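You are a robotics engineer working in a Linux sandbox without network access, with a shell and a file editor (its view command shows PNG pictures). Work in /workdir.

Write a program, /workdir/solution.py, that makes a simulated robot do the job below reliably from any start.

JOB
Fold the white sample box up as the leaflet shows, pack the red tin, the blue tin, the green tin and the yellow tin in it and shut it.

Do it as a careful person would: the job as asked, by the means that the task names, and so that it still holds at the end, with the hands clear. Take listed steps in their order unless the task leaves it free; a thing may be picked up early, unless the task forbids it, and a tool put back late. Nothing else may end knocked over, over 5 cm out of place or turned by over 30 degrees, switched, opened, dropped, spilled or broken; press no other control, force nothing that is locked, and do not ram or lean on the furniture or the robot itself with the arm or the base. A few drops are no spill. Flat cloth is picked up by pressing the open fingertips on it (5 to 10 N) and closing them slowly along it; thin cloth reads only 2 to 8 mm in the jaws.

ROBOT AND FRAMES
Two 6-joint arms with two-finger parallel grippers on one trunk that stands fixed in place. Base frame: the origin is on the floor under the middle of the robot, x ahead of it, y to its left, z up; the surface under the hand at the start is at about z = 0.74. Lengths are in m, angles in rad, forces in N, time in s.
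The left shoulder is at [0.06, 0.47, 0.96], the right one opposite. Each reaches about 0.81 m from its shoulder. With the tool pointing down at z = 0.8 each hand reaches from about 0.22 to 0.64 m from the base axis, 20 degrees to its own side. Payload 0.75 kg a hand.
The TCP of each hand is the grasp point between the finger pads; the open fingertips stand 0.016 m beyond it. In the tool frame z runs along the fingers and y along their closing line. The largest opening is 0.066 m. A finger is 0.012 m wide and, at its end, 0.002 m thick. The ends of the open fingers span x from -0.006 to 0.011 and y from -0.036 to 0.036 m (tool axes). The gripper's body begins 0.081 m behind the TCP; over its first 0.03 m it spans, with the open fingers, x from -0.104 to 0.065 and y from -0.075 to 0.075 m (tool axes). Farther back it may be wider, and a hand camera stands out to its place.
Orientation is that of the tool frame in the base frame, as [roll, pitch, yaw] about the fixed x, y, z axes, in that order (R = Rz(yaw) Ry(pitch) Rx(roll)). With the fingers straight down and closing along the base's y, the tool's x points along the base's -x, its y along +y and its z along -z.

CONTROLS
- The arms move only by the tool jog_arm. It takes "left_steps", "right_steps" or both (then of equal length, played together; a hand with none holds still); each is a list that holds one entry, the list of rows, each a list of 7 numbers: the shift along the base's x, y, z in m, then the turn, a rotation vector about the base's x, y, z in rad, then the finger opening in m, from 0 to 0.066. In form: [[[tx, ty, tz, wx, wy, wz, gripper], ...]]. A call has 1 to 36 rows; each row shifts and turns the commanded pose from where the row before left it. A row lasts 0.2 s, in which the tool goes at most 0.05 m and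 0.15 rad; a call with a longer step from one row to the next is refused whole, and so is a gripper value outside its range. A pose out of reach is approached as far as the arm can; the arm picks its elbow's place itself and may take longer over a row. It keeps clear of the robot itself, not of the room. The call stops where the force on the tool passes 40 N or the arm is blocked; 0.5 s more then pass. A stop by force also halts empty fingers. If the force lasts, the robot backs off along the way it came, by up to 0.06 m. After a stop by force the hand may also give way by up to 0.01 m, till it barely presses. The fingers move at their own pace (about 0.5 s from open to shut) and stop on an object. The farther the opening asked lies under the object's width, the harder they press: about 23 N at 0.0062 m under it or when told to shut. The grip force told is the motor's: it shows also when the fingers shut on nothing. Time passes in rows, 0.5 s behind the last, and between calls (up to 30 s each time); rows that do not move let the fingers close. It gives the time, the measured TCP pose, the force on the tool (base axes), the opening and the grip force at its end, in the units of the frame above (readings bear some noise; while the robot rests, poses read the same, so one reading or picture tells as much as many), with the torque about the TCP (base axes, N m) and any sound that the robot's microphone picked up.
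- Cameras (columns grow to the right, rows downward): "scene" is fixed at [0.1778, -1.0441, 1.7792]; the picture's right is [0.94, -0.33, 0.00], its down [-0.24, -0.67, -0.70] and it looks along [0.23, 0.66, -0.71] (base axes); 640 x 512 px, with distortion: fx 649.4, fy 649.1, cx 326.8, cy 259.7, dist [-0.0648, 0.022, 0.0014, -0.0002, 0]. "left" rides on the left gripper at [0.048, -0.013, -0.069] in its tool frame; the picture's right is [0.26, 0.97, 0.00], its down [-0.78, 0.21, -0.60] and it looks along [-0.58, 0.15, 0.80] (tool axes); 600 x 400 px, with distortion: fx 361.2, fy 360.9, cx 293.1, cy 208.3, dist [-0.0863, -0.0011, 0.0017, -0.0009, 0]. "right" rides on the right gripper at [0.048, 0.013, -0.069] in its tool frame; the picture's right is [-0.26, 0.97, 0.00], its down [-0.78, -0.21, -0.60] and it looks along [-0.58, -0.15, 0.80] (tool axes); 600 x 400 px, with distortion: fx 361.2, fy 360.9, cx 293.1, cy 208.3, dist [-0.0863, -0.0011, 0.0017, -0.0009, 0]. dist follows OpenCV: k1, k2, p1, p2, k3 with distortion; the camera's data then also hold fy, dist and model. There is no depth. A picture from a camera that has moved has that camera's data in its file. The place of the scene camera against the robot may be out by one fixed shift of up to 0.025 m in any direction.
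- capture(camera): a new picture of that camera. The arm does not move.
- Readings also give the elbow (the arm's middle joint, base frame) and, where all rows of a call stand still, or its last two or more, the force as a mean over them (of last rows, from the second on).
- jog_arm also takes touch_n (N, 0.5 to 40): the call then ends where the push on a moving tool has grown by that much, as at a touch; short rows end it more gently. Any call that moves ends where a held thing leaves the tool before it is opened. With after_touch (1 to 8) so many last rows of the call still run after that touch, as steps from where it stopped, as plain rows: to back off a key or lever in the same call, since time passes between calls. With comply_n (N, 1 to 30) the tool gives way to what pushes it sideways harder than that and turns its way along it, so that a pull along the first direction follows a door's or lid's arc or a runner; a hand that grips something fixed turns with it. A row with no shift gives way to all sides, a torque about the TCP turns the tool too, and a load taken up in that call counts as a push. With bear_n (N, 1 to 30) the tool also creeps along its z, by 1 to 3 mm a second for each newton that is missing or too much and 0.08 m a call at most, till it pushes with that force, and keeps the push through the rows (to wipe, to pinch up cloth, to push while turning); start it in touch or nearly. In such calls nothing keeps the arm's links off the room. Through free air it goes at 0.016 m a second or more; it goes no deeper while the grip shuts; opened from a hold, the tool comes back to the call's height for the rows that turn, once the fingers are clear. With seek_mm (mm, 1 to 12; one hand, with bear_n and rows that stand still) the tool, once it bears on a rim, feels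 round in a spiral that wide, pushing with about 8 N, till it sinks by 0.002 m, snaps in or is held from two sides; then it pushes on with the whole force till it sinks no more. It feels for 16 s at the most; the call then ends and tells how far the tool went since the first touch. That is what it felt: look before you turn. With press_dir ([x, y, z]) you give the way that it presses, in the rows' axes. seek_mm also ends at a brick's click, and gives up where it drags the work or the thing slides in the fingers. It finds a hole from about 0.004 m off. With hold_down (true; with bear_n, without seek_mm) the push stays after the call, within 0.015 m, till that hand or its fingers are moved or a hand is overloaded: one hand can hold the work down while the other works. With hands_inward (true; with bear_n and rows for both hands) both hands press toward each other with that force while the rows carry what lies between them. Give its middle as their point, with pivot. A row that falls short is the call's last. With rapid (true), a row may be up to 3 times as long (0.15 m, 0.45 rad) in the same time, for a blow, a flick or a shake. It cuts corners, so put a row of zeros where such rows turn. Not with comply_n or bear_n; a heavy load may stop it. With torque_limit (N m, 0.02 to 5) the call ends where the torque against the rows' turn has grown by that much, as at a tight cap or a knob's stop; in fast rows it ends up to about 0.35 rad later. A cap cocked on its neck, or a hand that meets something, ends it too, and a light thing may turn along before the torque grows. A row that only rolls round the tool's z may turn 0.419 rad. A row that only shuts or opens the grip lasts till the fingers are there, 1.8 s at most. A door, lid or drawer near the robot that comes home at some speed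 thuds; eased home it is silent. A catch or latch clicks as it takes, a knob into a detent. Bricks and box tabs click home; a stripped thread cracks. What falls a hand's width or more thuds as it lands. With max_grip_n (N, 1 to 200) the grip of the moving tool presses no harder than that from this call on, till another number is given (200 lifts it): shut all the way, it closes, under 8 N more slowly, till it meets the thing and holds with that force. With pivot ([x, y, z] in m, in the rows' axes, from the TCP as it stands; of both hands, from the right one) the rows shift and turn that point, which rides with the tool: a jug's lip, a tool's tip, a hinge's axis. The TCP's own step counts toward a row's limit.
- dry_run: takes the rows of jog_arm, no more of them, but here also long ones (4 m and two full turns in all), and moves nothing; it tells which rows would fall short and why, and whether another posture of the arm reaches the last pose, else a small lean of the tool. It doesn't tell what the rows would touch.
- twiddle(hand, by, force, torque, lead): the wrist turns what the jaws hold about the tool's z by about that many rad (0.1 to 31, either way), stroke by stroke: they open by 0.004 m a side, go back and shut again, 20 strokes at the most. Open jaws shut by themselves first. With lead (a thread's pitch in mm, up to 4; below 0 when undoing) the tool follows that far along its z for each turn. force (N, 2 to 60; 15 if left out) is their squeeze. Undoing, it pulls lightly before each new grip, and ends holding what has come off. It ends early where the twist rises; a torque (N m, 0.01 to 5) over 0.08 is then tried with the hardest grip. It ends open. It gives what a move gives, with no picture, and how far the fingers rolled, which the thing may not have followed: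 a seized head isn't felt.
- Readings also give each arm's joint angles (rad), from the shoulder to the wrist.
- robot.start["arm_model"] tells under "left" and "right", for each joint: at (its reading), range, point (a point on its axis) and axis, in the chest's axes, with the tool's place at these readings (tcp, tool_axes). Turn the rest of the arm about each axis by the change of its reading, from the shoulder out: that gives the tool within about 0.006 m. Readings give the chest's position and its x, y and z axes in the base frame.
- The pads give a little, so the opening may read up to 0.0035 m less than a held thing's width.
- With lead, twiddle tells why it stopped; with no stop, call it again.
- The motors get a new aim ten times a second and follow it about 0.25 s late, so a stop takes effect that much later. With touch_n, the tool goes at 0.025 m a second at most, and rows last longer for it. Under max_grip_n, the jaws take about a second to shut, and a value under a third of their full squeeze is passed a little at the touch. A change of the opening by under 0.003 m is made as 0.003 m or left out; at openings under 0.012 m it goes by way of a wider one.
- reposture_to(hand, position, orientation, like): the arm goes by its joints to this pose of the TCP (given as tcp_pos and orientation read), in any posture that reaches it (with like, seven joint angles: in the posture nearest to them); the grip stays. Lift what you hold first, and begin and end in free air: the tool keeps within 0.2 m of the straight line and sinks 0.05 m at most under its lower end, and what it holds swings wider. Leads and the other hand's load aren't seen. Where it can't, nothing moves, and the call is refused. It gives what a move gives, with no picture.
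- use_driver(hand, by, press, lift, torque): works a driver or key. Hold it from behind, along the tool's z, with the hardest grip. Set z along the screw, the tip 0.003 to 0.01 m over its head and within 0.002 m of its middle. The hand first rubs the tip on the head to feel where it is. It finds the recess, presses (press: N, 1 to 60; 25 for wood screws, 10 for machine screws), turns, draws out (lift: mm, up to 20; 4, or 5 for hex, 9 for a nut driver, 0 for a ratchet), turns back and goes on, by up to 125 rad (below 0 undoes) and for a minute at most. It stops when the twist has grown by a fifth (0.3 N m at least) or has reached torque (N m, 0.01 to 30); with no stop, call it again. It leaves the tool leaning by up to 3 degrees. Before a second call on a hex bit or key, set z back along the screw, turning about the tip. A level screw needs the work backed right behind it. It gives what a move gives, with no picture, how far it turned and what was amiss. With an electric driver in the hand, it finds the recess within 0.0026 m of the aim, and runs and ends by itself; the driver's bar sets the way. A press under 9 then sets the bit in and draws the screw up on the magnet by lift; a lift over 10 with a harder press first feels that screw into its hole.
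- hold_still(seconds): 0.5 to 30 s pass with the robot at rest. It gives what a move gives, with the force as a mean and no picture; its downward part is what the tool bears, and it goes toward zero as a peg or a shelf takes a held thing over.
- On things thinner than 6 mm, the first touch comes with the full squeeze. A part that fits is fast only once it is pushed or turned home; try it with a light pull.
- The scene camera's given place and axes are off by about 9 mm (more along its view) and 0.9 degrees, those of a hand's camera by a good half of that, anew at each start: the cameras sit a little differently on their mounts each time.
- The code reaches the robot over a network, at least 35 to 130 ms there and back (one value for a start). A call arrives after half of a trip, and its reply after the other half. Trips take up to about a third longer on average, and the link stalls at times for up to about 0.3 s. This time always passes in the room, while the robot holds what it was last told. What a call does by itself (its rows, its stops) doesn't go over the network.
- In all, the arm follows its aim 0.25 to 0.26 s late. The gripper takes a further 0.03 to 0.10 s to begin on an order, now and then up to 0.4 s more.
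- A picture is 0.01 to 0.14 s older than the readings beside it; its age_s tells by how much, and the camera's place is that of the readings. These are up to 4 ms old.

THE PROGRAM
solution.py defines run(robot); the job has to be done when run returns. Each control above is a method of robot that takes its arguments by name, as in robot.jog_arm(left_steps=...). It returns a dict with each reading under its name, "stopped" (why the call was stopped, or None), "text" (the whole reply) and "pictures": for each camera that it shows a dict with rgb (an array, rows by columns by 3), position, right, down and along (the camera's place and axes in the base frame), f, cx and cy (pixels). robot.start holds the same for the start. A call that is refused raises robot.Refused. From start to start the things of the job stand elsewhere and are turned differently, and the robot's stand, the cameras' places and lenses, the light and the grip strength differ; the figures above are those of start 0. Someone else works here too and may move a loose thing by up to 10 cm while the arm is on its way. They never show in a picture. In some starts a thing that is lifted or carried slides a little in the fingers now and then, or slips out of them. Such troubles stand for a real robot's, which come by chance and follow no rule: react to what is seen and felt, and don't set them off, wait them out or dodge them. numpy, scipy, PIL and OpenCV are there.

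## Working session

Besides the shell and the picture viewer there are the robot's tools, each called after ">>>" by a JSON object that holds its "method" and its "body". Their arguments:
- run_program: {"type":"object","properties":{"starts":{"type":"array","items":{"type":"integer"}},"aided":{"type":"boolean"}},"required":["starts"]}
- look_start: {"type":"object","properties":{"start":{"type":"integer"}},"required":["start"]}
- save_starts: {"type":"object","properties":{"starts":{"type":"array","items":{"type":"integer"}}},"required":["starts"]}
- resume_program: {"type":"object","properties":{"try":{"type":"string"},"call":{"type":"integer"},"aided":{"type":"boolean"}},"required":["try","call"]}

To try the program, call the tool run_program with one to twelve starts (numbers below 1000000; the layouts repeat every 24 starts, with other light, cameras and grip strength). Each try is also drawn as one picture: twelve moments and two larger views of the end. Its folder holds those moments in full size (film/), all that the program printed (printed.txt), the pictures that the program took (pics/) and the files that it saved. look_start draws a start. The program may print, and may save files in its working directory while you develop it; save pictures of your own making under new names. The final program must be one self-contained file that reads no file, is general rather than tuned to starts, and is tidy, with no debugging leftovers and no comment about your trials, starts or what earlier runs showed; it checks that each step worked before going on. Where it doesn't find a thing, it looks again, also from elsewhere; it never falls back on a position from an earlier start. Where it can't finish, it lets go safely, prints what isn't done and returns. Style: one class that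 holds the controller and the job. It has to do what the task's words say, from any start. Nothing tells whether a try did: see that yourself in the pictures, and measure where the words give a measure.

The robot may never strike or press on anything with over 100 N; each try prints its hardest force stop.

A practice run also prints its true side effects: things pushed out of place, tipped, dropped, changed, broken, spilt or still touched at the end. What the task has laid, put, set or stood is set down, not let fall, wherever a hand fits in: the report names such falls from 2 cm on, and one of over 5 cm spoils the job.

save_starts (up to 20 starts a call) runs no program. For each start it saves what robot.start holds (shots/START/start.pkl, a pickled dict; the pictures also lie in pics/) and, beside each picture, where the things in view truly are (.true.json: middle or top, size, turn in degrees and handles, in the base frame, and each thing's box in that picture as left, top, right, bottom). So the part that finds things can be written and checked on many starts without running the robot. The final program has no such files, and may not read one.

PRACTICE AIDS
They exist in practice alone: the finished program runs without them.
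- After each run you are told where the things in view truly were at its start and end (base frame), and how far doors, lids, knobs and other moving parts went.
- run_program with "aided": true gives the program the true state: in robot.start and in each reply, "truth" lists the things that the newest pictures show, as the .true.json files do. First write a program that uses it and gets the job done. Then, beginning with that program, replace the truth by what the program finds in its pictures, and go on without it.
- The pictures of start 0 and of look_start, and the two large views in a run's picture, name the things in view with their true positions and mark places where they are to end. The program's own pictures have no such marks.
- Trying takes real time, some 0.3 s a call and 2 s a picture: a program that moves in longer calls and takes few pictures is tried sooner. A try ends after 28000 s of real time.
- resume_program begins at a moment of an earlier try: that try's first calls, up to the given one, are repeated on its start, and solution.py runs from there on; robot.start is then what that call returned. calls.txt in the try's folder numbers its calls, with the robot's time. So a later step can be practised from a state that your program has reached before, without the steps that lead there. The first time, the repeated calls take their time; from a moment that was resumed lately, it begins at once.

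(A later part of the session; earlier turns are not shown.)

View /workdir/runs/078_start102/film.png

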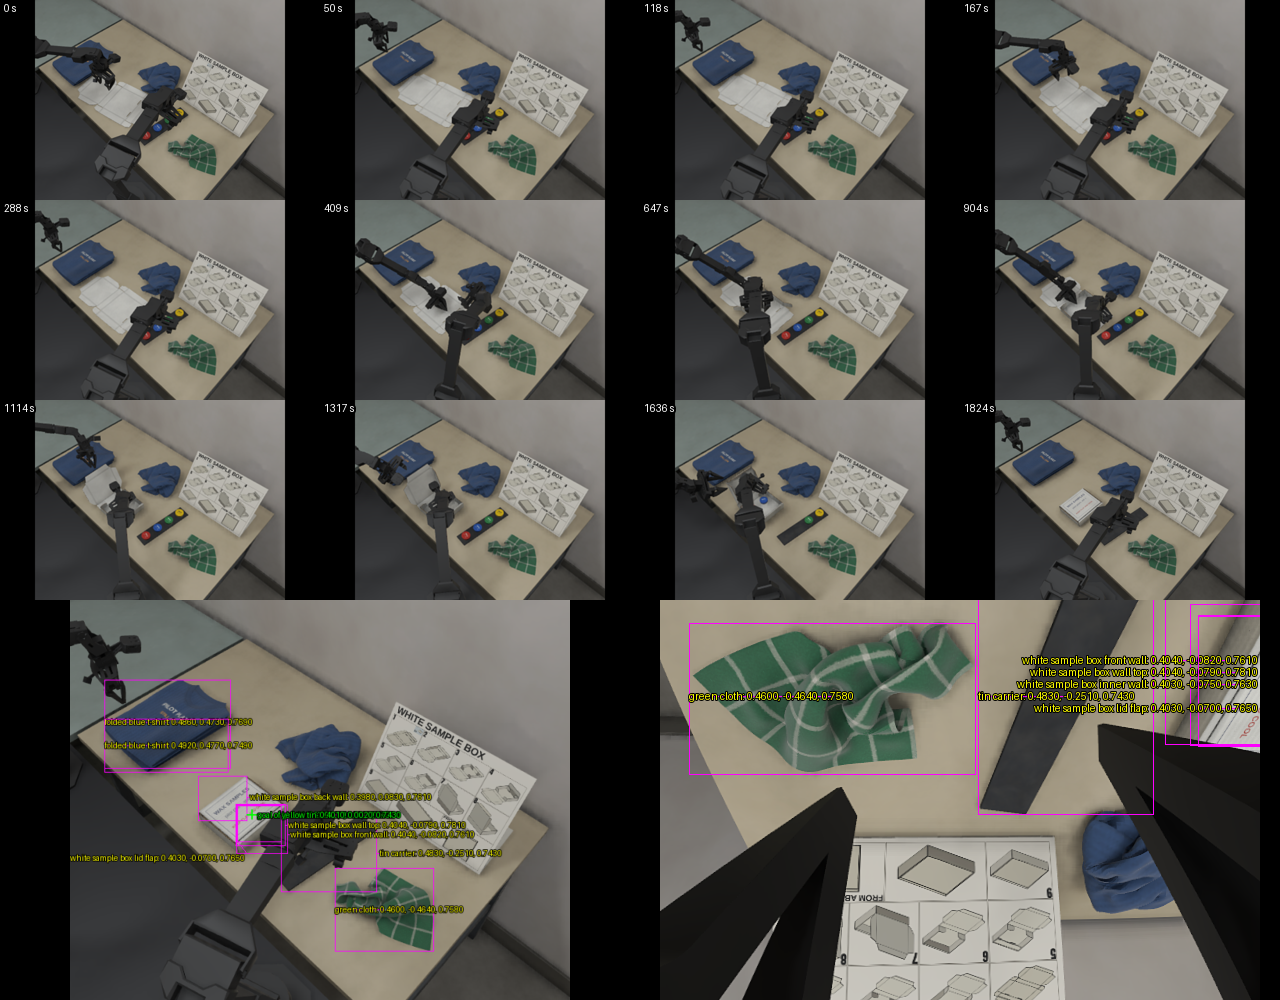

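```bash
cd /workdir && python3 - <<'E'
import glob,cv2,numpy as np,re,os
rows=[];T=[]
for d in sorted(glob.glob('runs/078_start*'),key=lambda s:int(s.split('start')[1])):
    a=cv2.imread(sorted(glob.glob(d+'/film/*.png'))[-1]); h,w=a.shape[:2]
    a=cv2.resize(a[int(h*.3):int(h*.75),int(w*.18):int(w*.68)],(210,150),interpolation=cv2.INTER_AREA)
    P=sorted(glob.glob(d+'/pics/*_left.png'))
    b=cv2.resize(cv2.imread(P[-3]),(225,150),interpolation=cv2.INTER_AREA)
    t=np.hstack([a,b]); cv2.putText(t,d.split('start')[1],(3,14),0,.5,(0,255,255),1); T.append(t)
cv2.imwrite('v/a.png',np.vstack([np.hstack(T[i:i+3]) for i in range(0,12,3)]))
E
ls runs/078_start102/pics | tail -12
```

```text
531_left.json
531_left.png
537_right.json
537_right.png
539_left.json
539_left.png
543_left.json
543_left.png
560_left.json
560_left.png
563_left.json
563_left.png
```

View /workdir/v/a.png

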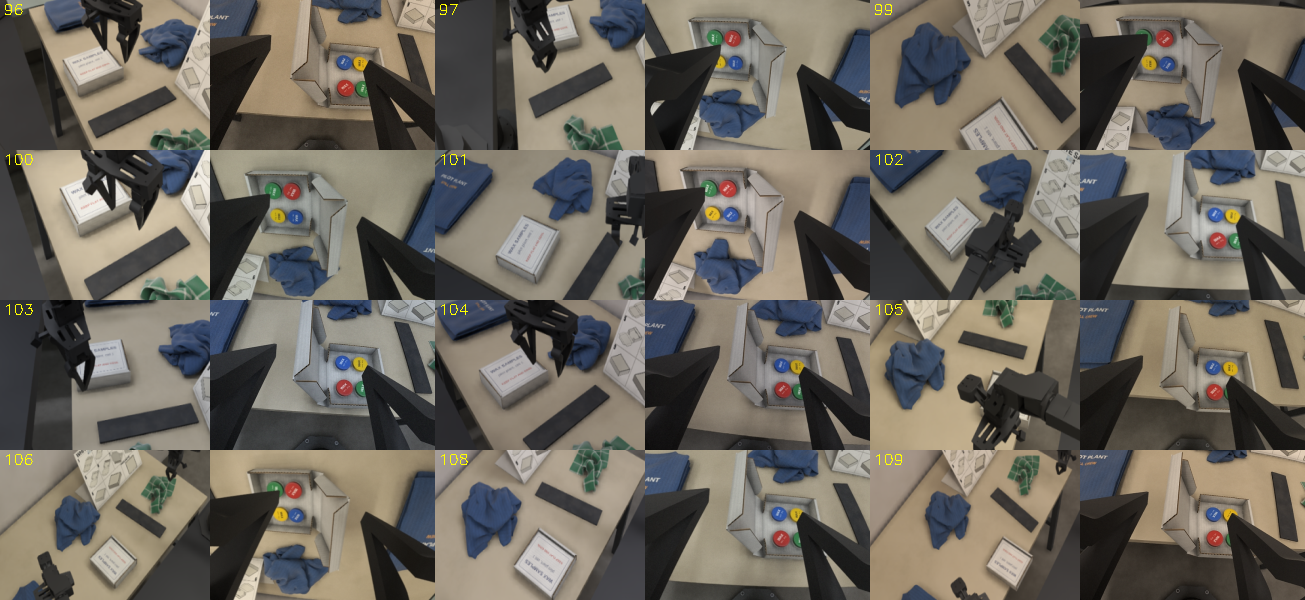

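>>> {"method": "run_program", "body": {"starts": [107,110,111,112,113,114,115,116,117,118,119]}}

```text
start 107: the program ran to its end; ended at 1973 s after 554 calls; force stops 1, the hardest at 40 N; side effects: none; picture: runs/079_start107/film.png
truly, at the start (base frame, m): white sample box middle [0.433, 0.001, 0.742], turned -27.0 degrees; red tin middle [0.57, -0.244, 0.754], turned 84.0 degrees; white sample box inside top [0.434, 0.002, 0.744], turned -27.0 degrees; blue tin middle [0.492, -0.252, 0.754], turned 93.0 degrees; green tin middle [0.415, -0.26, 0.754], turned 102.0 degrees; yellow tin middle [0.337, -0.268, 0.754], turned 111.0 degrees; white sample box left side middle [0.334, 0.051, 0.742], turned to 0.2 degrees (shut 90.0, open 0.0); white sample box left front ear middle [0.288, -0.041, 0.742], turned to 0.5 degrees (shut 90.0, open 0.0); white sample box front wall middle [0.388, -0.09, 0.742], turned to 0.1 degrees (shut 90.0, open 0.0); white sample box wall top middle [0.377, -0.11, 0.742], turned to 0.0 degrees (shut 90.0, open 0.0); white sample box left back ear middle [0.379, 0.14, 0.742], turned to -0.0 degrees (shut 90.0, open 0.0); white sample box inner wall middle [0.367, -0.13, 0.742], turned to 0.0 degrees (shut 90.0, open 0.0); white sample box back wall middle [0.479, 0.091, 0.742], turned to -0.4 degrees (shut 90.0, open 0.0); white sample box right side middle [0.532, -0.049, 0.743], turned to 0.6 degrees (shut 90.0, open 0.0); white sample box right front ear middle [0.486, -0.141, 0.742], turned to -0.1 degrees (shut 90.0, open 0.0); white sample box right back ear middle [0.577, 0.041, 0.743], turned to 0.8 degrees (shut 90.0, open 0.0)
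truly, at the end (base frame, m): white sample box inside top [0.396, -0.006, 0.743], turned -1.0 degrees; green cloth middle [0.46, -0.464, 0.758], its own corners [[0.438, -0.356, 0.741], [0.443, -0.473, 0.745], [0.451, -0.629, 0.741], [0.55, -0.395, 0.741]], 38% lying open; folded blue t-shirt middle [0.486, 0.473, 0.769], turned -89.0 degrees; folded blue t-shirt middle [0.492, 0.477, 0.749], turned -91.0 degrees; tin carrier middle [0.454, -0.256, 0.743], turned 96.0 degrees; white sample box wall top middle [0.395, -0.087, 0.781], turned to 81.5 degrees (shut 90.0, open 0.0); white sample box front wall middle [0.395, -0.09, 0.761], turned to 89.3 degrees (shut 90.0, open 0.0); white sample box inner wall middle [0.396, -0.083, 0.762], turned to 97.4 degrees (shut 90.0, open 0.0); white sample box lid flap middle [0.396, -0.078, 0.759], turned to 84.3 degrees (shut 90.0, open 0.0); white sample box back wall middle [0.397, 0.075, 0.761], turned to 87.0 degrees (shut 90.0, open 0.0)
truly, parts that move: white sample box left side turns from 90 (shut) to 0 (open) degrees: 0.2 at the start, 0.2 to 149.5 on the way, 90.1 at the end; white sample box left front ear turns from 90 (shut) to 0 (open) degrees: 0.5 at the start, -40.9 to 140.9 on the way, 89.5 at the end; white sample box front wall turns from 90 (shut) to 0 (open) degrees: 0.1 at the start, -0 to 90.5 on the way, 89.3 at the end; white sample box wall top turns from 90 (shut) to 0 (open) degrees: 0 at the start, 0 to 97.1 on the way, 81.5 at the end; white sample box left back ear turns from 90 (shut) to 0 (open) degrees: -0 at the start, -40.9 to 141.5 on the way, 89.3 at the end; white sample box inner wall turns from 90 (shut) to 0 (open) degrees: 0 at the start, 0 to 108.7 on the way, 97.4 at the end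; white sample box back wall turns from 90 (shut) to 0 (open) degrees: -0.4 at the start, -1.1 to 90.7 on the way, 87 at the end; white sample box right side turns from 90 (shut) to 0 (open) degrees: 0.6 at the start, 0.6 to 144.1 on the way, 89.9 at the end
The box is folded, packed and shut.

start 110: the program ran to its end; ended at 1773 s after 478 calls; force stops 0; side effects: none; picture: runs/079_start110/film.png
truly, at the start (base frame, m): white sample box middle [0.395, 0.016, 0.741], turned 19.0 degrees; red tin middle [0.36, -0.218, 0.754], turned -108.0 degrees; white sample box inside top [0.394, 0.018, 0.743], turned 19.0 degrees; blue tin middle [0.438, -0.226, 0.754], turned -99.0 degrees; green tin middle [0.515, -0.235, 0.754], turned -90.0 degrees; yellow tin middle [0.593, -0.243, 0.754], turned -81.0 degrees; white sample box back wall middle [0.362, 0.112, 0.741], turned to -0.0 degrees (shut 90.0, open 0.0); white sample box left back ear middle [0.257, 0.076, 0.741], turned to 0.0 degrees (shut 90.0, open 0.0); white sample box left side middle [0.289, -0.02, 0.741], turned to 0.0 degrees (shut 90.0, open 0.0); white sample box lid middle [0.331, 0.203, 0.741], turned to -0.0 degrees (shut 90.0, open 0.0); white sample box right back ear middle [0.467, 0.147, 0.741], turned to 0.0 degrees (shut 90.0, open 0.0); white sample box right side middle [0.5, 0.052, 0.741], turned to 0.0 degrees (shut 90.0, open 0.0); green cloth middle [0.46, -0.414, 0.758], its own corners [[0.438, -0.306, 0.741], [0.443, -0.423, 0.745], [0.451, -0.579, 0.741], [0.55, -0.346, 0.741]], 38% lying open; white sample box left lid wing middle [0.234, 0.173, 0.741], turned to 0.0 degrees (shut 90.0, open 0.0); white sample box front wall middle [0.427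, -0.08, 0.741], turned to -0.0 degrees (shut 90.0, open 0.0); white sample box left front ear middle [0.322, -0.117, 0.741], turned to 0.0 degrees (shut 90.0, open 0.0)
truly, at the end (base frame, m): white sample box middle [0.389, 0.003, 0.741], turned 1.0 degrees; white sample box inside top [0.389, 0.005, 0.743], turned 1.0 degrees; green cloth middle [0.46, -0.414, 0.758], its own corners [[0.438, -0.306, 0.741], [0.443, -0.423, 0.745], [0.451, -0.579, 0.741], [0.55, -0.346, 0.741]], 38% lying open; folded blue t-shirt middle [0.487, 0.523, 0.769], turned -89.0 degrees; folded blue t-shirt middle [0.492, 0.527, 0.749], turned -91.0 degrees; tin carrier middle [0.477, -0.23, 0.743], turned -96.0 degrees; white sample box wall top middle [0.391, -0.076, 0.781], turned to 80.2 degrees (shut 90.0, open 0.0); white sample box back wall middle [0.387, 0.086, 0.761], turned to 87.0 degrees (shut 90.0, open 0.0); white sample box front wall middle [0.391, -0.079, 0.761], turned to 89.3 degrees (shut 90.0, open 0.0); white sample box inner wall middle [0.391, -0.072, 0.763], turned to 98.6 degrees (shut 90.0, open 0.0); white sample box lid flap middle [0.391, -0.067, 0.759], turned to 84.0 degrees (shut 90.0, open 0.0)
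truly, parts that move: white sample box back wall turns from 90 (shut) to 0 (open) degrees: -0 at the start, -0 to 90.7 on the way, 87 at the end; white sample box left back ear turns from 90 (shut) to 0 (open) degrees: 0 at the start, -49.3 to 142.5 on the way, 89.3 at the end; white sample box left side turns from 90 (shut) to 0 (open) degrees: 0 at the start, 0 to 152.9 on the way, 90.5 at the end; white sample box lid turns from 90 (shut) to 0 (open) degrees: -0 at the start, -0 to 95.4 on the way, 95.4 at the end; white sample box right back ear turns from 90 (shut) to 0 (open) degrees: 0 at the start, -36.5 to 141.4 on the way, 89.3 at the end; white sample box right side turns from 90 (shut) to 0 (open) degrees: 0 at the start, 0 to 141.7 on the way, 90.5 at the end; white sample box left lid wing turns from 90 (shut) to 0 (open) degrees: 0 at the start, 0 to 172 on the way, 98.9 at the end; white sample box front wall turns from 90 (shut) to 0 (open) degrees: -0 at the start, -0 to 90.4 on the way, 89.3 at the end
The box is folded, packed and shut.

start 111: the program ran to its end; ended at 1701 s after 482 calls; force stops 0; side effects: none; picture: runs/079_start111/film.png
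truly, at the start (base frame, m): white sample box middle [0.465, -0.024, 0.743], turned -5.0 degrees; red tin middle [0.307, -0.259, 0.754], turned -97.0 degrees; white sample box inside top [0.465, -0.023, 0.744], turned -5.0 degrees; blue tin middle [0.385, -0.252, 0.754], turned -88.0 degrees; green tin middle [0.462, -0.245, 0.754], turned -79.0 degrees; yellow tin middle [0.54, -0.238, 0.754], turned -70.0 degrees; green cloth middle [0.46, -0.464, 0.758], its own corners [[0.438, -0.356, 0.741], [0.443, -0.473, 0.745], [0.451, -0.629, 0.741], [0.55, -0.396, 0.741]], 38% lying open; white sample box left back ear middle [0.363, 0.085, 0.742], turned to -0.0 degrees (shut 90.0, open 0.0); white sample box left side middle [0.354, -0.015, 0.742], turned to 0.0 degrees (shut 90.0, open 0.0); tin carrier middle [0.424, -0.249, 0.743], turned -85.0 degrees; white sample box back wall middle [0.474, 0.076, 0.743], turned to -0.1 degrees (shut 90.0, open 0.0); white sample box left lid wing middle [0.381, 0.183, 0.742], turned to 0.0 degrees (shut 90.0, open 0.0); white sample box left front ear middle [0.346, -0.117, 0.742], turned to 0.1 degrees (shut 90.0, open 0.0); white sample box lid middle [0.482, 0.172, 0.742], turned to -0.1 degrees (shut 90.0, open 0.0); white sample box front wall middle [0.457, -0.125, 0.742], turned to -0.0 degrees (shut 90.0, open 0.0); white sample box inner wall middle [0.453, -0.171, 0.742], turned to -0.0 degrees (shut 90.0, open 0.0)
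truly, at the end (base frame, m): white sample box inside top [0.403, -0.004, 0.743], turned 0.0 degrees; folded blue t-shirt middle [0.487, 0.473, 0.769], turned -89.0 degrees; green cloth middle [0.46, -0.464, 0.758], its own corners [[0.438, -0.356, 0.741], [0.443, -0.473, 0.745], [0.451, -0.629, 0.741], [0.55, -0.396, 0.741]], 38% lying open; folded blue t-shirt middle [0.492, 0.477, 0.749], turned -91.0 degrees; tin carrier middle [0.424, -0.249, 0.743], turned -85.0 degrees; white sample box wall top middle [0.403, -0.084, 0.781], turned to 81.5 degrees (shut 90.0, open 0.0); white sample box back wall middle [0.404, 0.077, 0.761], turned to 87.0 degrees (shut 90.0, open 0.0); white sample box front wall middle [0.403, -0.087, 0.761], turned to 89.3 degrees (shut 90.0, open 0.0); white sample box inner wall middle [0.403, -0.08, 0.762], turned to 97.3 degrees (shut 90.0, open 0.0); white sample box lid flap middle [0.403, -0.076, 0.759], turned to 84.2 degrees (shut 90.0, open 0.0)
truly, parts that move: white sample box left back ear turns from 90 (shut) to 0 (open) degrees: -0 at the start, -41.9 to 142.7 on the way, 89.3 at the end; white sample box left side turns from 90 (shut) to 0 (open) degrees: 0 at the start, 0 to 150.2 on the way, 90.1 at the end; white sample box back wall turns from 90 (shut) to 0 (open) degrees: -0.1 at the start, -0.6 to 90.7 on the way, 87 at the end; white sample box left lid wing turns from 90 (shut) to 0 (open) degrees: 0 at the start, 0 to 172 on the way, 98.4 at the end; white sample box left front ear turns from 90 (shut) to 0 (open) degrees: 0.1 at the start, -41.8 to 140.4 on the way, 89.5 at the end; white sample box lid turns from 90 (shut) to 0 (open) degrees: -0.1 at the start, -0.1 to 95.2 on the way, 95.2 at the end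; white sample box front wall turns from 90 (shut) to 0 (open) degrees: -0 at the start, -0.3 to 90.7 on the way, 89.3 at the end; white sample box inner wall turns from 90 (shut) to 0 (open) degrees: -0 at the start, -0 to 107.4 on the way, 97.3 at the end
The box is folded, packed and shut.

start 112: the program ran to its end; ended at 1735 s after 473 calls; force stops 0; side effects: none; picture: runs/079_start112/film.png
truly, at the start (base frame, m): white sample box middle [0.406, 0.062, 0.742], turned -46.0 degrees; red tin middle [0.301, -0.256, 0.754], turned -100.0 degrees; white sample box inside top [0.407, 0.063, 0.744], turned -46.0 degrees; blue tin middle [0.379, -0.253, 0.754], turned -91.0 degrees; green tin middle [0.457, -0.25, 0.754], turned -82.0 degrees; yellow tin middle [0.535, -0.247, 0.754], turned -73.0 degrees; white sample box front wall middle [0.333, -0.009, 0.742], turned to -0.0 degrees (shut 90.0, open 0.0); white sample box left side middle [0.328, 0.141, 0.742], turned to 0.0 degrees (shut 90.0, open 0.0); white sample box left front ear middle [0.255, 0.069, 0.742], turned to 0.1 degrees (shut 90.0, open 0.0); white sample box wall top middle [0.317, -0.025, 0.742], turned to 0.0 degrees (shut 90.0, open 0.0); white sample box inner wall middle [0.301, -0.041, 0.742], turned to 0.0 degrees (shut 90.0, open 0.0); tin carrier middle [0.418, -0.252, 0.743], turned -88.0 degrees; white sample box back wall middle [0.478, 0.133, 0.742], turned to 0.1 degrees (shut 90.0, open 0.0); white sample box left back ear middle [0.4, 0.211, 0.742], turned to -0.0 degrees (shut 90.0, open 0.0); white sample box right side middle [0.483, -0.018, 0.743], turned to -0.0 degrees (shut 90.0, open 0.0); white sample box right front ear middle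 [0.41, -0.089, 0.742], turned to -0.0 degrees (shut 90.0, open 0.0)
truly, at the end (base frame, m): white sample box inside top [0.401, -0.005, 0.743], turned 0.0 degrees; green cloth middle [0.46, -0.464, 0.758], its own corners [[0.438, -0.356, 0.741], [0.443, -0.473, 0.745], [0.451, -0.629, 0.741], [0.55, -0.396, 0.741]], 38% lying open; folded blue t-shirt middle [0.487, 0.473, 0.769], turned -89.0 degrees; tin carrier middle [0.418, -0.252, 0.743], turned -88.0 degrees; folded blue t-shirt middle [0.492, 0.477, 0.749], turned -91.0 degrees; white sample box wall top middle [0.401, -0.085, 0.781], turned to 79.7 degrees (shut 90.0, open 0.0); white sample box front wall middle [0.401, -0.089, 0.761], turned to 89.3 degrees (shut 90.0, open 0.0); white sample box inner wall middle [0.401, -0.082, 0.763], turned to 99.0 degrees (shut 90.0, open 0.0); white sample box back wall middle [0.401, 0.076, 0.761], turned to 87.0 degrees (shut 90.0, open 0.0); white sample box lid flap middle [0.401, -0.077, 0.759], turned to 84.0 degrees (shut 90.0, open 0.0); leaflet middle [0.713, -0.393, 0.873], turned -89.0 degrees
truly, parts that move: white sample box front wall turns from 90 (shut) to 0 (open) degrees: -0 at the start, -0 to 90.1 on the way, 89.3 at the end; white sample box left side turns from 90 (shut) to 0 (open) degrees: 0 at the start, 0 to 151.3 on the way, 90.2 at the end; white sample box left front ear turns from 90 (shut) to 0 (open) degrees: 0.1 at the start, -44.7 to 141.1 on the way, 89.5 at the end; white sample box wall top turns from 90 (shut) to 0 (open) degrees: 0 at the start, 0 to 97.7 on the way, 79.7 at the end; white sample box inner wall turns from 90 (shut) to 0 (open) degrees: 0 at the start, 0 to 109.2 on the way, 99 at the end; white sample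 box back wall turns from 90 (shut) to 0 (open) degrees: 0.1 at the start, -0 to 90.7 on the way, 87 at the end; white sample box left back ear turns from 90 (shut) to 0 (open) degrees: -0 at the start, -44.6 to 141.8 on the way, 89.3 at the end; white sample box right side turns from 90 (shut) to 0 (open) degrees: -0 at the start, -0 to 143.6 on the way, 89.8 at the end
The box is folded, packed and shut.

start 113: the program ran to its end; ended at 1796 s after 482 calls; force stops 0; side effects: none; picture: runs/079_start113/film.png
truly, at the start (base frame, m): white sample box middle [0.428, 0.016, 0.741], turned -15.0 degrees; red tin middle [0.389, -0.212, 0.754], turned -105.0 degrees; white sample box inside top [0.428, 0.017, 0.743], turned -15.0 degrees; blue tin middle [0.467, -0.217, 0.754], turned -96.0 degrees; green tin middle [0.545, -0.221, 0.754], turned -87.0 degrees; yellow tin middle [0.623, -0.226, 0.754], turned -78.0 degrees; white sample box left side middle [0.32, 0.044, 0.741], turned to 0.0 degrees (shut 90.0, open 0.0); white sample box left back ear middle [0.346, 0.141, 0.741], turned to 0.0 degrees (shut 90.0, open 0.0); green cloth middle [0.51, -0.414, 0.758], its own corners [[0.488, -0.306, 0.741], [0.493, -0.423, 0.745], [0.501, -0.579, 0.741], [0.6, -0.346, 0.741]], 38% lying open; tin carrier middle [0.506, -0.219, 0.743], turned -93.0 degrees; white sample box back wall middle [0.454, 0.114, 0.741], turned to -0.0 degrees (shut 90.0, open 0.0); white sample box left front ear middle [0.294, -0.055, 0.741], turned to 0.0 degrees (shut 90.0, open 0.0); white sample box front wall middle [0.402, -0.082, 0.741], turned to -0.0 degrees (shut 90.0, open 0.0); white sample box left lid wing middle [0.381, 0.235, 0.741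], turned to 0.0 degrees (shut 90.0, open 0.0); white sample box wall top middle [0.396, -0.104, 0.741], turned to -0.0 degrees (shut 90.0, open 0.0); white sample box lid middle [0.478, 0.207, 0.741], turned to -0.0 degrees (shut 90.0, open 0.0)
truly, at the end (base frame, m): white sample box inside top [0.389, 0.0, 0.743], turned 0.0 degrees; green cloth middle [0.51, -0.414, 0.758], its own corners [[0.488, -0.306, 0.741], [0.493, -0.423, 0.745], [0.501, -0.579, 0.741], [0.6, -0.346, 0.741]], 38% lying open; folded blue t-shirt middle [0.537, 0.522, 0.769], turned -89.0 degrees; folded blue t-shirt middle [0.542, 0.527, 0.749], turned -91.0 degrees; tin carrier middle [0.506, -0.219, 0.743], turned -93.0 degrees; white sample box wall top middle [0.39, -0.08, 0.781], turned to 80.7 degrees (shut 90.0, open 0.0); white sample box back wall middle [0.389, 0.081, 0.761], turned to 87.0 degrees (shut 90.0, open 0.0); white sample box front wall middle [0.39, -0.083, 0.761], turned to 89.3 degrees (shut 90.0, open 0.0); white sample box inner wall middle [0.39, -0.076, 0.762], turned to 98.2 degrees (shut 90.0, open 0.0); white sample box lid flap middle [0.39, -0.072, 0.759], turned to 84.2 degrees (shut 90.0, open 0.0)
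truly, parts that move: white sample box left side turns from 90 (shut) to 0 (open) degrees: 0 at the start, 0 to 150 on the way, 90.1 at the end; white sample box left back ear turns from 90 (shut) to 0 (open) degrees: 0 at the start, -41.2 to 142.3 on the way, 89.3 at the end; white sample box back wall turns from 90 (shut) to 0 (open) degrees: -0 at the start, -0 to 90.6 on the way, 87 at the end; white sample box left front ear turns from 90 (shut) to 0 (open) degrees: 0 at the start, -39.6 to 141.2 on the way, 89.5 at the end; white sample box front wall turns from 90 (shut) to 0 (open) degrees: -0 at the start, -0 to 90.6 on the way, 89.3 at the end; white sample box left lid wing turns from 90 (shut) to 0 (open) degrees: 0 at the start, 0 to 172 on the way, 98.9 at the end; white sample box wall top turns from 90 (shut) to 0 (open) degrees: -0 at the start, -0 to 98.4 on the way, 80.7 at the end; white sample box lid turns from 90 (shut) to 0 (open) degrees: -0 at the start, -0 to 95.3 on the way, 95.3 at the end
The box is folded, packed and shut.

start 114: the program ran to its end; ended at 1593 s after 452 calls; force stops 0; side effects: none; picture: runs/079_start114/film.png
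truly, at the start (base frame, m): white sample box middle [0.467, 0.011, 0.741], turned 6.0 degrees; red tin middle [0.596, -0.253, 0.754], turned 88.0 degrees; white sample box inside top [0.467, 0.012, 0.743], turned 6.0 degrees; blue tin middle [0.519, -0.267, 0.754], turned 97.0 degrees; green tin middle [0.442, -0.28, 0.754], turned 106.0 degrees; yellow tin middle [0.365, -0.294, 0.754], turned 115.0 degrees; green cloth middle [0.51, -0.464, 0.758], its own corners [[0.488, -0.356, 0.741], [0.493, -0.473, 0.745], [0.501, -0.629, 0.741], [0.6, -0.396, 0.741]], 38% lying open; tin carrier middle [0.481, -0.274, 0.743], turned 100.0 degrees; white sample box left side middle [0.357, -0.002, 0.741], turned to 0.0 degrees (shut 90.0, open 0.0); white sample box left back ear middle [0.346, 0.098, 0.741], turned to 0.0 degrees (shut 90.0, open 0.0); white sample box left front ear middle [0.369, -0.103, 0.741], turned to -0.0 degrees (shut 90.0, open 0.0); white sample box inner wall middle [0.484, -0.135, 0.741], turned to -0.0 degrees (shut 90.0, open 0.0); white sample box left lid wing middle [0.344, 0.198, 0.741], turned to 0.0 degrees (shut 90.0, open 0.0); white sample box back wall middle [0.456, 0.111, 0.741], turned to -0.0 degrees (shut 90.0, open 0.0); white sample box wall top middle [0.481, -0.113, 0.741], turned to -0.0 degrees (shut 90.0, open 0.0); white sample box front wall middle [0.479, -0.09, 0.741], turned to -0.0 degrees (shut 90.0, open 0.0)
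truly, at the end (base frame, m): white sample box inside top [0.406, -0.007, 0.743], turned -1.0 degrees; green cloth middle [0.51, -0.464, 0.758], its own corners [[0.488, -0.356, 0.741], [0.493, -0.473, 0.745], [0.501, -0.629, 0.741], [0.6, -0.396, 0.741]], 38% lying open; folded blue t-shirt middle [0.537, 0.472, 0.769], turned -89.0 degrees; tin carrier middle [0.481, -0.274, 0.743], turned 100.0 degrees; folded blue t-shirt middle [0.542, 0.477, 0.749], turned -91.0 degrees; white sample box wall top middle [0.404, -0.087, 0.781], turned to 80.5 degrees (shut 90.0, open 0.0); white sample box front wall middle [0.404, -0.09, 0.761], turned to 89.3 degrees (shut 90.0, open 0.0); white sample box inner wall middle [0.405, -0.083, 0.762], turned to 98.3 degrees (shut 90.0, open 0.0); white sample box lid flap middle [0.405, -0.079, 0.759], turned to 84.2 degrees (shut 90.0, open 0.0); white sample box back wall middle [0.407, 0.074, 0.761], turned to 87.0 degrees (shut 90.0, open 0.0)
truly, parts that move: white sample box left side turns from 90 (shut) to 0 (open) degrees: 0 at the start, 0 to 150.7 on the way, 90.2 at the end; white sample box left back ear turns from 90 (shut) to 0 (open) degrees: 0 at the start, -42.1 to 141.7 on the way, 89.3 at the end; white sample box left front ear turns from 90 (shut) to 0 (open) degrees: -0 at the start, -42.2 to 141 on the way, 89.5 at the end; white sample box inner wall turns from 90 (shut) to 0 (open) degrees: -0 at the start, -0 to 109.5 on the way, 98.3 at the end; white sample box left lid wing turns from 90 (shut) to 0 (open) degrees: 0 at the start, 0 to 172 on the way, 98.8 at the end; white sample box back wall turns from 90 (shut) to 0 (open) degrees: -0 at the start, -0 to 90.7 on the way, 87 at the end; white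 sample box wall top turns from 90 (shut) to 0 (open) degrees: -0 at the start, -0 to 97.5 on the way, 80.5 at the end; white sample box front wall turns from 90 (shut) to 0 (open) degrees: -0 at the start, -0 to 90.2 on the way, 89.3 at the end
The box is folded, packed and shut.

start 115: the program ran to its end; ended at 1792 s after 496 calls; force stops 3, the hardest at 40 N; side effects: none; picture: runs/079_start115/film.png
truly, at the start (base frame, m): white sample box middle [0.467, 0.016, 0.741], turned -5.0 degrees; red tin middle [0.403, -0.217, 0.754], turned -105.0 degrees; white sample box inside top [0.467, 0.018, 0.743], turned -5.0 degrees; blue tin middle [0.481, -0.221, 0.754], turned -96.0 degrees; green tin middle [0.559, -0.225, 0.754], turned -87.0 degrees; yellow tin middle [0.636, -0.229, 0.754], turned -78.0 degrees; white sample box left side middle [0.357, 0.025, 0.741], turned to 0.0 degrees (shut 90.0, open 0.0); white sample box left back ear middle [0.365, 0.125, 0.741], turned to 0.0 degrees (shut 90.0, open 0.0); white sample box left front ear middle [0.348, -0.077, 0.741], turned to 0.0 degrees (shut 90.0, open 0.0); white sample box back wall middle [0.476, 0.117, 0.741], turned to -0.0 degrees (shut 90.0, open 0.0); white sample box front wall middle [0.459, -0.085, 0.741], turned to -0.0 degrees (shut 90.0, open 0.0); white sample box left lid wing middle [0.383, 0.224, 0.741], turned to 0.0 degrees (shut 90.0, open 0.0); white sample box wall top middle [0.457, -0.108, 0.741], turned to -0.0 degrees (shut 90.0, open 0.0); green cloth middle [0.51, -0.414, 0.758], its own corners [[0.488, -0.306, 0.741], [0.493, -0.423, 0.745], [0.501, -0.579, 0.741], [0.6, -0.345, 0.741]], 38% lying open; white sample box inner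 wall middle [0.455, -0.13, 0.741], turned to 0.0 degrees (shut 90.0, open 0.0); white sample box lid middle [0.484, 0.213, 0.741], turned to -0.0 degrees (shut 90.0, open 0.0)
truly, at the end (base frame, m): white sample box inside top [0.388, -0.001, 0.743], turned -1.0 degrees; green cloth middle [0.51, -0.414, 0.758], its own corners [[0.488, -0.306, 0.741], [0.493, -0.423, 0.745], [0.501, -0.579, 0.741], [0.6, -0.345, 0.741]], 38% lying open; folded blue t-shirt middle [0.536, 0.523, 0.769], turned -89.0 degrees; folded blue t-shirt middle [0.542, 0.527, 0.749], turned -91.0 degrees; tin carrier middle [0.519, -0.223, 0.743], turned -93.0 degrees; white sample box wall top middle [0.387, -0.082, 0.781], turned to 80.9 degrees (shut 90.0, open 0.0); white sample box back wall middle [0.39, 0.08, 0.761], turned to 87.0 degrees (shut 90.0, open 0.0); white sample box front wall middle [0.387, -0.085, 0.761], turned to 89.3 degrees (shut 90.0, open 0.0); white sample box inner wall middle [0.387, -0.078, 0.762], turned to 97.9 degrees (shut 90.0, open 0.0); white sample box lid flap middle [0.387, -0.073, 0.759], turned to 84.1 degrees (shut 90.0, open 0.0)
truly, parts that move: white sample box left side turns from 90 (shut) to 0 (open) degrees: 0 at the start, 0 to 149.3 on the way, 90 at the end; white sample box left back ear turns from 90 (shut) to 0 (open) degrees: 0 at the start, -40.9 to 141.4 on the way, 89.3 at the end; white sample box left front ear turns from 90 (shut) to 0 (open) degrees: 0 at the start, -40 to 140.7 on the way, 89.5 at the end; white sample box back wall turns from 90 (shut) to 0 (open) degrees: -0 at the start, -0.2 to 90.6 on the way, 87 at the end; white sample box front wall turns from 90 (shut) to 0 (open) degrees: -0 at the start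, -0 to 90 on the way, 89.3 at the end; white sample box left lid wing turns from 90 (shut) to 0 (open) degrees: 0 at the start, 0 to 172 on the way, 93.9 at the end; white sample box wall top turns from 90 (shut) to 0 (open) degrees: -0 at the start, -0 to 97.2 on the way, 80.9 at the end; white sample box inner wall turns from 90 (shut) to 0 (open) degrees: 0 at the start, 0 to 108.5 on the way, 97.9 at the end
The box is folded, packed and shut.

start 116: the program ran to its end; ended at 1981 s after 535 calls; force stops 1, the hardest at 40 N; side effects: none; picture: runs/079_start116/film.png
truly, at the start (base frame, m): white sample box middle [0.436, -0.022, 0.742], turned -23.0 degrees; red tin middle [0.296, -0.266, 0.754], turned -96.0 degrees; white sample box inside top [0.436, -0.02, 0.744], turned -23.0 degrees; blue tin middle [0.374, -0.258, 0.754], turned -87.0 degrees; green tin middle [0.451, -0.25, 0.754], turned -78.0 degrees; yellow tin middle [0.529, -0.242, 0.754], turned -69.0 degrees; tin carrier middle [0.413, -0.254, 0.743], turned -84.0 degrees; white sample box left side middle [0.333, 0.022, 0.742], turned to 0.1 degrees (shut 90.0, open 0.0); white sample box inner wall middle [0.378, -0.157, 0.742], turned to -0.0 degrees (shut 90.0, open 0.0); white sample box left front ear middle [0.293, -0.073, 0.742], turned to 0.1 degrees (shut 90.0, open 0.0); white sample box wall top middle [0.387, -0.136, 0.742], turned to -0.0 degrees (shut 90.0, open 0.0); green cloth middle [0.46, -0.464, 0.758], its own corners [[0.438, -0.356, 0.741], [0.443, -0.473, 0.745], [0.451, -0.629, 0.741], [0.55, -0.396, 0.741]], 38% lying open; white sample box left back ear middle [0.373, 0.114, 0.742], turned to -0.0 degrees (shut 90.0, open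 0.0); white sample box front wall middle [0.396, -0.115, 0.742], turned to -0.0 degrees (shut 90.0, open 0.0); white sample box right front ear middle [0.497, -0.16, 0.743], turned to -0.0 degrees (shut 90.0, open 0.0); white sample box back wall middle [0.475, 0.071, 0.742], turned to -0.2 degrees (shut 90.0, open 0.0)
truly, at the end (base frame, m): white sample box middle [0.405, -0.013, 0.741], turned 0.0 degrees; white sample box inside top [0.405, -0.011, 0.743], turned 0.0 degrees; green cloth middle [0.46, -0.464, 0.758], its own corners [[0.438, -0.356, 0.741], [0.443, -0.473, 0.745], [0.451, -0.629, 0.741], [0.55, -0.396, 0.741]], 38% lying open; folded blue t-shirt middle [0.487, 0.473, 0.769], turned -89.0 degrees; tin carrier middle [0.413, -0.254, 0.743], turned -84.0 degrees; folded blue t-shirt middle [0.492, 0.477, 0.749], turned -91.0 degrees; white sample box wall top middle [0.405, -0.092, 0.781], turned to 80.4 degrees (shut 90.0, open 0.0); white sample box front wall middle [0.405, -0.095, 0.761], turned to 89.3 degrees (shut 90.0, open 0.0); white sample box inner wall middle [0.405, -0.088, 0.763], turned to 98.4 degrees (shut 90.0, open 0.0); white sample box lid flap middle [0.405, -0.083, 0.76], turned to 84.5 degrees (shut 90.0, open 0.0); white sample box back wall middle [0.405, 0.07, 0.761], turned to 86.9 degrees (shut 90.0, open 0.0)
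truly, parts that move: white sample box left side turns from 90 (shut) to 0 (open) degrees: 0.1 at the start, 0.1 to 149.4 on the way, 90 at the end; white sample box inner wall turns from 90 (shut) to 0 (open) degrees: -0 at the start, -0 to 107.2 on the way, 98.4 at the end; white sample box left front ear turns from 90 (shut) to 0 (open) degrees: 0.1 at the start, -41 to 141.7 on the way, 89.5 at the end; white sample box wall top turns from 90 (shut) to 0 (open) degrees: -0 at the start, -0 to 97 on the way, 80.4 at the end; white sample box left back ear turns from 90 (shut) to 0 (open) degrees: -0 at the start, -41 to 142 on the way, 89.3 at the end; white sample box front wall turns from 90 (shut) to 0 (open) degrees: -0 at the start, -0 to 90.7 on the way, 89.3 at the end; white sample box right front ear turns from 90 (shut) to 0 (open) degrees: -0 at the start, -34.8 to 147.4 on the way, 89.5 at the end; white sample box back wall turns from 90 (shut) to 0 (open) degrees: -0.2 at the start, -0.4 to 90.6 on the way, 86.9 at the end
The box is folded, packed and shut.

start 117: the program ran to its end; ended at 1681 s after 481 calls; force stops 1, the hardest at 40 N; side effects: none; picture: runs/079_start117/film.png
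truly, at the start (base frame, m): white sample box middle [0.393, -0.001, 0.741], turned 13.0 degrees; red tin middle [0.358, -0.239, 0.754], turned -113.0 degrees; white sample box inside top [0.393, 0.001, 0.743], turned 13.0 degrees; blue tin middle [0.434, -0.253, 0.754], turned -104.0 degrees; green tin middle [0.511, -0.267, 0.754], turned -95.0 degrees; yellow tin middle [0.588, -0.282, 0.754], turned -86.0 degrees; white sample box left side middle [0.285, -0.027, 0.741], turned to 0.0 degrees (shut 90.0, open 0.0); white sample box left back ear middle [0.262, 0.071, 0.741], turned to 0.0 degrees (shut 90.0, open 0.0); white sample box back wall middle [0.37, 0.098, 0.741], turned to -0.0 degrees (shut 90.0, open 0.0); white sample box left front ear middle [0.309, -0.126, 0.741], turned to -0.0 degrees (shut 90.0, open 0.0); green cloth middle [0.46, -0.464, 0.758], its own corners [[0.438, -0.356, 0.741], [0.443, -0.473, 0.745], [0.451, -0.629, 0.741], [0.55, -0.395, 0.741]], 38% lying open; tin carrier middle [0.473, -0.26, 0.743], turned -101.0 degrees; white sample box front wall middle [0.417, -0.099, 0.741], turned to -0.0 degrees (shut 90.0, open 0.0); white sample box left lid wing middle [0.248, 0.17, 0.741], turned to 0.0 degrees (shut 90.0, open 0.0); white sample box wall top middle [0.422, -0.121, 0.741], turned to -0.0 degrees (shut 90.0, open 0.0); white sample box lid middle [0.347, 0.191, 0.741], turned to -0.0 degrees (shut 90.0, open 0.0)
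truly, at the end (base frame, m): white sample box inside top [0.408, -0.001, 0.743], turned 3.0 degrees; folded blue t-shirt middle [0.486, 0.473, 0.769], turned -89.0 degrees; green cloth middle [0.46, -0.464, 0.758], its own corners [[0.438, -0.356, 0.741], [0.443, -0.473, 0.745], [0.451, -0.629, 0.741], [0.55, -0.395, 0.741]], 38% lying open; folded blue t-shirt middle [0.492, 0.477, 0.749], turned -91.0 degrees; tin carrier middle [0.473, -0.26, 0.743], turned -101.0 degrees; white sample box wall top middle [0.412, -0.081, 0.781], turned to 82.4 degrees (shut 90.0, open 0.0); white sample box back wall middle [0.404, 0.08, 0.761], turned to 86.9 degrees (shut 90.0, open 0.0); white sample box front wall middle [0.412, -0.084, 0.761], turned to 89.3 degrees (shut 90.0, open 0.0); white sample box inner wall middle [0.412, -0.077, 0.762], turned to 96.5 degrees (shut 90.0, open 0.0); white sample box lid flap middle [0.412, -0.073, 0.759], turned to 83.9 degrees (shut 90.0, open 0.0)
truly, parts that move: white sample box left side turns from 90 (shut) to 0 (open) degrees: 0 at the start, 0 to 149.5 on the way, 90.1 at the end; white sample box left back ear turns from 90 (shut) to 0 (open) degrees: 0 at the start, -41.2 to 142.1 on the way, 89.3 at the end; white sample box back wall turns from 90 (shut) to 0 (open) degrees: -0 at the start, -0 to 90.7 on the way, 86.9 at the end; white sample box left front ear turns from 90 (shut) to 0 (open) degrees: -0 at the start, -41.2 to 140.9 on the way, 89.5 at the end; white sample box front wall turns from 90 (shut) to 0 (open) degrees: -0 at the start, -0 to 90.3 on the way, 89.3 at the end; white sample box left lid wing turns from 90 (shut) to 0 (open) degrees: 0 at the start, 0 to 155.7 on the way, 89.3 at the end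; white sample box wall top turns from 90 (shut) to 0 (open) degrees: -0 at the start, -0 to 98 on the way, 82.4 at the end; white sample box lid turns from 90 (shut) to 0 (open) degrees: -0 at the start, -0.1 to 95.5 on the way, 95.5 at the end
The box is folded, packed and shut.

start 118: the program ran to its end; ended at 1822 s after 499 calls; force stops 0; side effects: none; picture: runs/079_start118/film.png
truly, at the start (base frame, m): white sample box middle [0.439, 0.02, 0.745], turned -29.0 degrees; red tin middle [0.296, -0.242, 0.754], turned -108.0 degrees; white sample box inside top [0.44, 0.021, 0.746], turned -29.0 degrees; blue tin middle [0.373, -0.25, 0.754], turned -99.0 degrees; green tin middle [0.451, -0.259, 0.754], turned -90.0 degrees; yellow tin middle [0.528, -0.267, 0.754], turned -81.0 degrees; green cloth middle [0.46, -0.464, 0.758], its own corners [[0.438, -0.356, 0.741], [0.443, -0.473, 0.745], [0.451, -0.629, 0.741], [0.55, -0.396, 0.741]], 38% lying open; white sample box left front ear middle [0.292, -0.017, 0.742], turned to 0.4 degrees (shut 90.0, open 0.0); white sample box left side middle [0.341, 0.073, 0.743], turned to 0.1 degrees (shut 90.0, open 0.0); white sample box front wall middle [0.39, -0.069, 0.744], turned to 0.1 degrees (shut 90.0, open 0.0); white sample box wall top middle [0.379, -0.089, 0.743], turned to 0.0 degrees (shut 90.0, open 0.0); tin carrier middle [0.412, -0.255, 0.743], turned -96.0 degrees; white sample box inner wall middle [0.368, -0.109, 0.743], turned to 0.0 degrees (shut 90.0, open 0.0); white sample box left back ear middle [0.39, 0.161, 0.744], turned to -0.0 degrees (shut 90.0, open 0.0); white sample box back wall middle [0.488, 0.108, 0.745], turned to -1.2 degrees (shut 90.0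, open 0.0); white sample box right front ear middle [0.487, -0.123, 0.746], turned to -0.0 degrees (shut 90.0, open 0.0)
truly, at the end (base frame, m): white sample box inside top [0.396, -0.001, 0.743], turned -1.0 degrees; folded blue t-shirt middle [0.487, 0.473, 0.769], turned -89.0 degrees; green cloth middle [0.46, -0.464, 0.758], its own corners [[0.438, -0.356, 0.741], [0.443, -0.473, 0.745], [0.451, -0.629, 0.741], [0.55, -0.396, 0.741]], 38% lying open; tin carrier middle [0.412, -0.255, 0.743], turned -96.0 degrees; folded blue t-shirt middle [0.492, 0.477, 0.749], turned -91.0 degrees; white sample box wall top middle [0.395, -0.082, 0.781], turned to 81.1 degrees (shut 90.0, open 0.0); white sample box front wall middle [0.395, -0.085, 0.761], turned to 89.3 degrees (shut 90.0, open 0.0); white sample box back wall middle [0.397, 0.08, 0.761], turned to 87.0 degrees (shut 90.0, open 0.0); white sample box inner wall middle [0.395, -0.078, 0.762], turned to 97.7 degrees (shut 90.0, open 0.0); white sample box lid flap middle [0.395, -0.073, 0.759], turned to 84.2 degrees (shut 90.0, open 0.0)
truly, parts that move: white sample box left front ear turns from 90 (shut) to 0 (open) degrees: 0.4 at the start, -38.9 to 140.9 on the way, 89.5 at the end; white sample box left side turns from 90 (shut) to 0 (open) degrees: 0.1 at the start, 0.1 to 148.1 on the way, 90.1 at the end; white sample box front wall turns from 90 (shut) to 0 (open) degrees: 0.1 at the start, -0 to 90 on the way, 89.3 at the end; white sample box wall top turns from 90 (shut) to 0 (open) degrees: 0 at the start, 0 to 97.7 on the way, 81.1 at the end; white sample box inner wall turns from 90 (shut) to 0 (open) degrees: 0 at the start, 0 to 108.9 on the way, 97.7 at the end; white sample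 box left back ear turns from 90 (shut) to 0 (open) degrees: -0 at the start, -38.9 to 142.1 on the way, 89.3 at the end; white sample box back wall turns from 90 (shut) to 0 (open) degrees: -1.2 at the start, -1.4 to 90.7 on the way, 87 at the end; white sample box right front ear turns from 90 (shut) to 0 (open) degrees: -0 at the start, -34.1 to 147.4 on the way, 89.5 at the end
The box is folded, packed and shut.

start 119: the program ran to its end; ended at 1591 s after 448 calls; force stops 0; side effects: none; picture: runs/079_start119/film.png
truly, at the start (base frame, m): white sample box middle [0.377, -0.001, 0.741], turned -21.0 degrees; red tin middle [0.568, -0.239, 0.754], turned 84.0 degrees; white sample box inside top [0.377, 0.001, 0.743], turned -21.0 degrees; blue tin middle [0.49, -0.248, 0.754], turned 93.0 degrees; green tin middle [0.413, -0.257, 0.754], turned 102.0 degrees; yellow tin middle [0.335, -0.265, 0.754], turned 111.0 degrees; white sample box left side middle [0.273, 0.039, 0.741], turned to 0.0 degrees (shut 90.0, open 0.0); white sample box back wall middle [0.413, 0.093, 0.741], turned to -0.0 degrees (shut 90.0, open 0.0); white sample box front wall middle [0.34, -0.095, 0.741], turned to -0.0 degrees (shut 90.0, open 0.0); white sample box wall top middle [0.331, -0.117, 0.741], turned to -0.0 degrees (shut 90.0, open 0.0); white sample box left back ear middle [0.31, 0.133, 0.741], turned to 0.0 degrees (shut 90.0, open 0.0); white sample box left front ear middle [0.236, -0.056, 0.741], turned to 0.0 degrees (shut 90.0, open 0.0); white sample box right side middle [0.48, -0.042, 0.741], turned to 0.0 degrees (shut 90.0, open 0.0); white sample box inner wall middle [0.323, -0.138, 0.741], turned to -0.0 degrees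 (shut 90.0, open 0.0); white sample box right back ear middle [0.516, 0.052, 0.741], turned to 0.0 degrees (shut 90.0, open 0.0); white sample box right front ear middle [0.442, -0.137, 0.741], turned to -0.0 degrees (shut 90.0, open 0.0)
truly, at the end (base frame, m): white sample box inside top [0.404, -0.004, 0.743], turned -2.0 degrees; folded blue t-shirt middle [0.487, 0.473, 0.769], turned -89.0 degrees; green cloth middle [0.46, -0.464, 0.758], its own corners [[0.438, -0.356, 0.741], [0.443, -0.473, 0.745], [0.451, -0.629, 0.741], [0.55, -0.396, 0.741]], 38% lying open; folded blue t-shirt middle [0.492, 0.477, 0.749], turned -91.0 degrees; tin carrier middle [0.452, -0.252, 0.743], turned 96.0 degrees; white sample box wall top middle [0.401, -0.084, 0.781], turned to 80.5 degrees (shut 90.0, open 0.0); white sample box front wall middle [0.401, -0.087, 0.761], turned to 89.3 degrees (shut 90.0, open 0.0); white sample box inner wall middle [0.401, -0.08, 0.762], turned to 98.3 degrees (shut 90.0, open 0.0); white sample box lid flap middle [0.401, -0.075, 0.763], turned to 85.2 degrees (shut 90.0, open 0.0); white sample box back wall middle [0.408, 0.077, 0.761], turned to 86.8 degrees (shut 90.0, open 0.0)
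truly, parts that move: white sample box left side turns from 90 (shut) to 0 (open) degrees: 0 at the start, 0 to 149.3 on the way, 90 at the end; white sample box back wall turns from 90 (shut) to 0 (open) degrees: -0 at the start, -0 to 90.6 on the way, 86.8 at the end; white sample box front wall turns from 90 (shut) to 0 (open) degrees: -0 at the start, -0 to 90.2 on the way, 89.3 at the end; white sample box wall top turns from 90 (shut) to 0 (open) degrees: -0 at the start, -0 to 96.6 on the way, 80.5 at the end; white sample box left back ear turns from 90 (shut) to 0 (open) degrees: 0 at the start, -40.5 to 141.9 on the way, 89.3 at the end; white sample box left front ear turns from 90 (shut) to 0 (open) degrees: 0 at the start, -40.5 to 141.1 on the way, 89.5 at the end; white sample box right side turns from 90 (shut) to 0 (open) degrees: 0 at the start, 0 to 144.6 on the way, 89.9 at the end; white sample box inner wall turns from 90 (shut) to 0 (open) degrees: -0 at the start, -0 to 106.5 on the way, 98.3 at the end
The box is folded, packed and shut.
```

```bash
cd /workdir
python3 - <<'E'
import glob,cv2,numpy as np,re,os
T=[]
for d in sorted(glob.glob('runs/079_start*'),key=lambda s:int(s.split('start')[1])):
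    a=cv2.imread(sorted(glob.glob(d+'/film/*.png'))[-1]); h,w=a.shape[:2]
    a=cv2.resize(a[int(h*.22):int(h*.82),int(w*.15):int(w*.82)],(210,150),interpolation=cv2.INTER_AREA)
    P=sorted(glob.glob(d+'/pics/*_left.png'))
    b=cv2.resize(cv2.imread(P[-3]),(225,150),interpolation=cv2.INTER_AREA)
    t=np.hstack([a,b]); cv2.putText(t,d.split('start')[1],(3,14),0,.5,(0,255,255),1); T.append(t)
T.append(0*T[0])
cv2.imwrite('v/a.png',np.vstack([np.hstack(T[i:i+3]) for i in range(0,12,3)]))
E
ls -d runs/*_start2 runs/*_start26 runs/*_start50 runs/*_start74 2>/dev/null; ls runs/051_start2 shots/2 shots/2/pics
```

```text
runs/047_start2
runs/048_start2
runs/050_start2
runs/051_start2
runs/051_start2:
calls.txt
film.png
log.pkl
notes.txt
printed.txt
solution.py
states.pkl

shots/2:
pics
start.pkl

shots/2/pics:
000_left.json
000_left.png
000_left.true.json
000_right.json
000_right.png
000_right.true.json
000_scene.json
000_scene.png
000_scene.true.json
```

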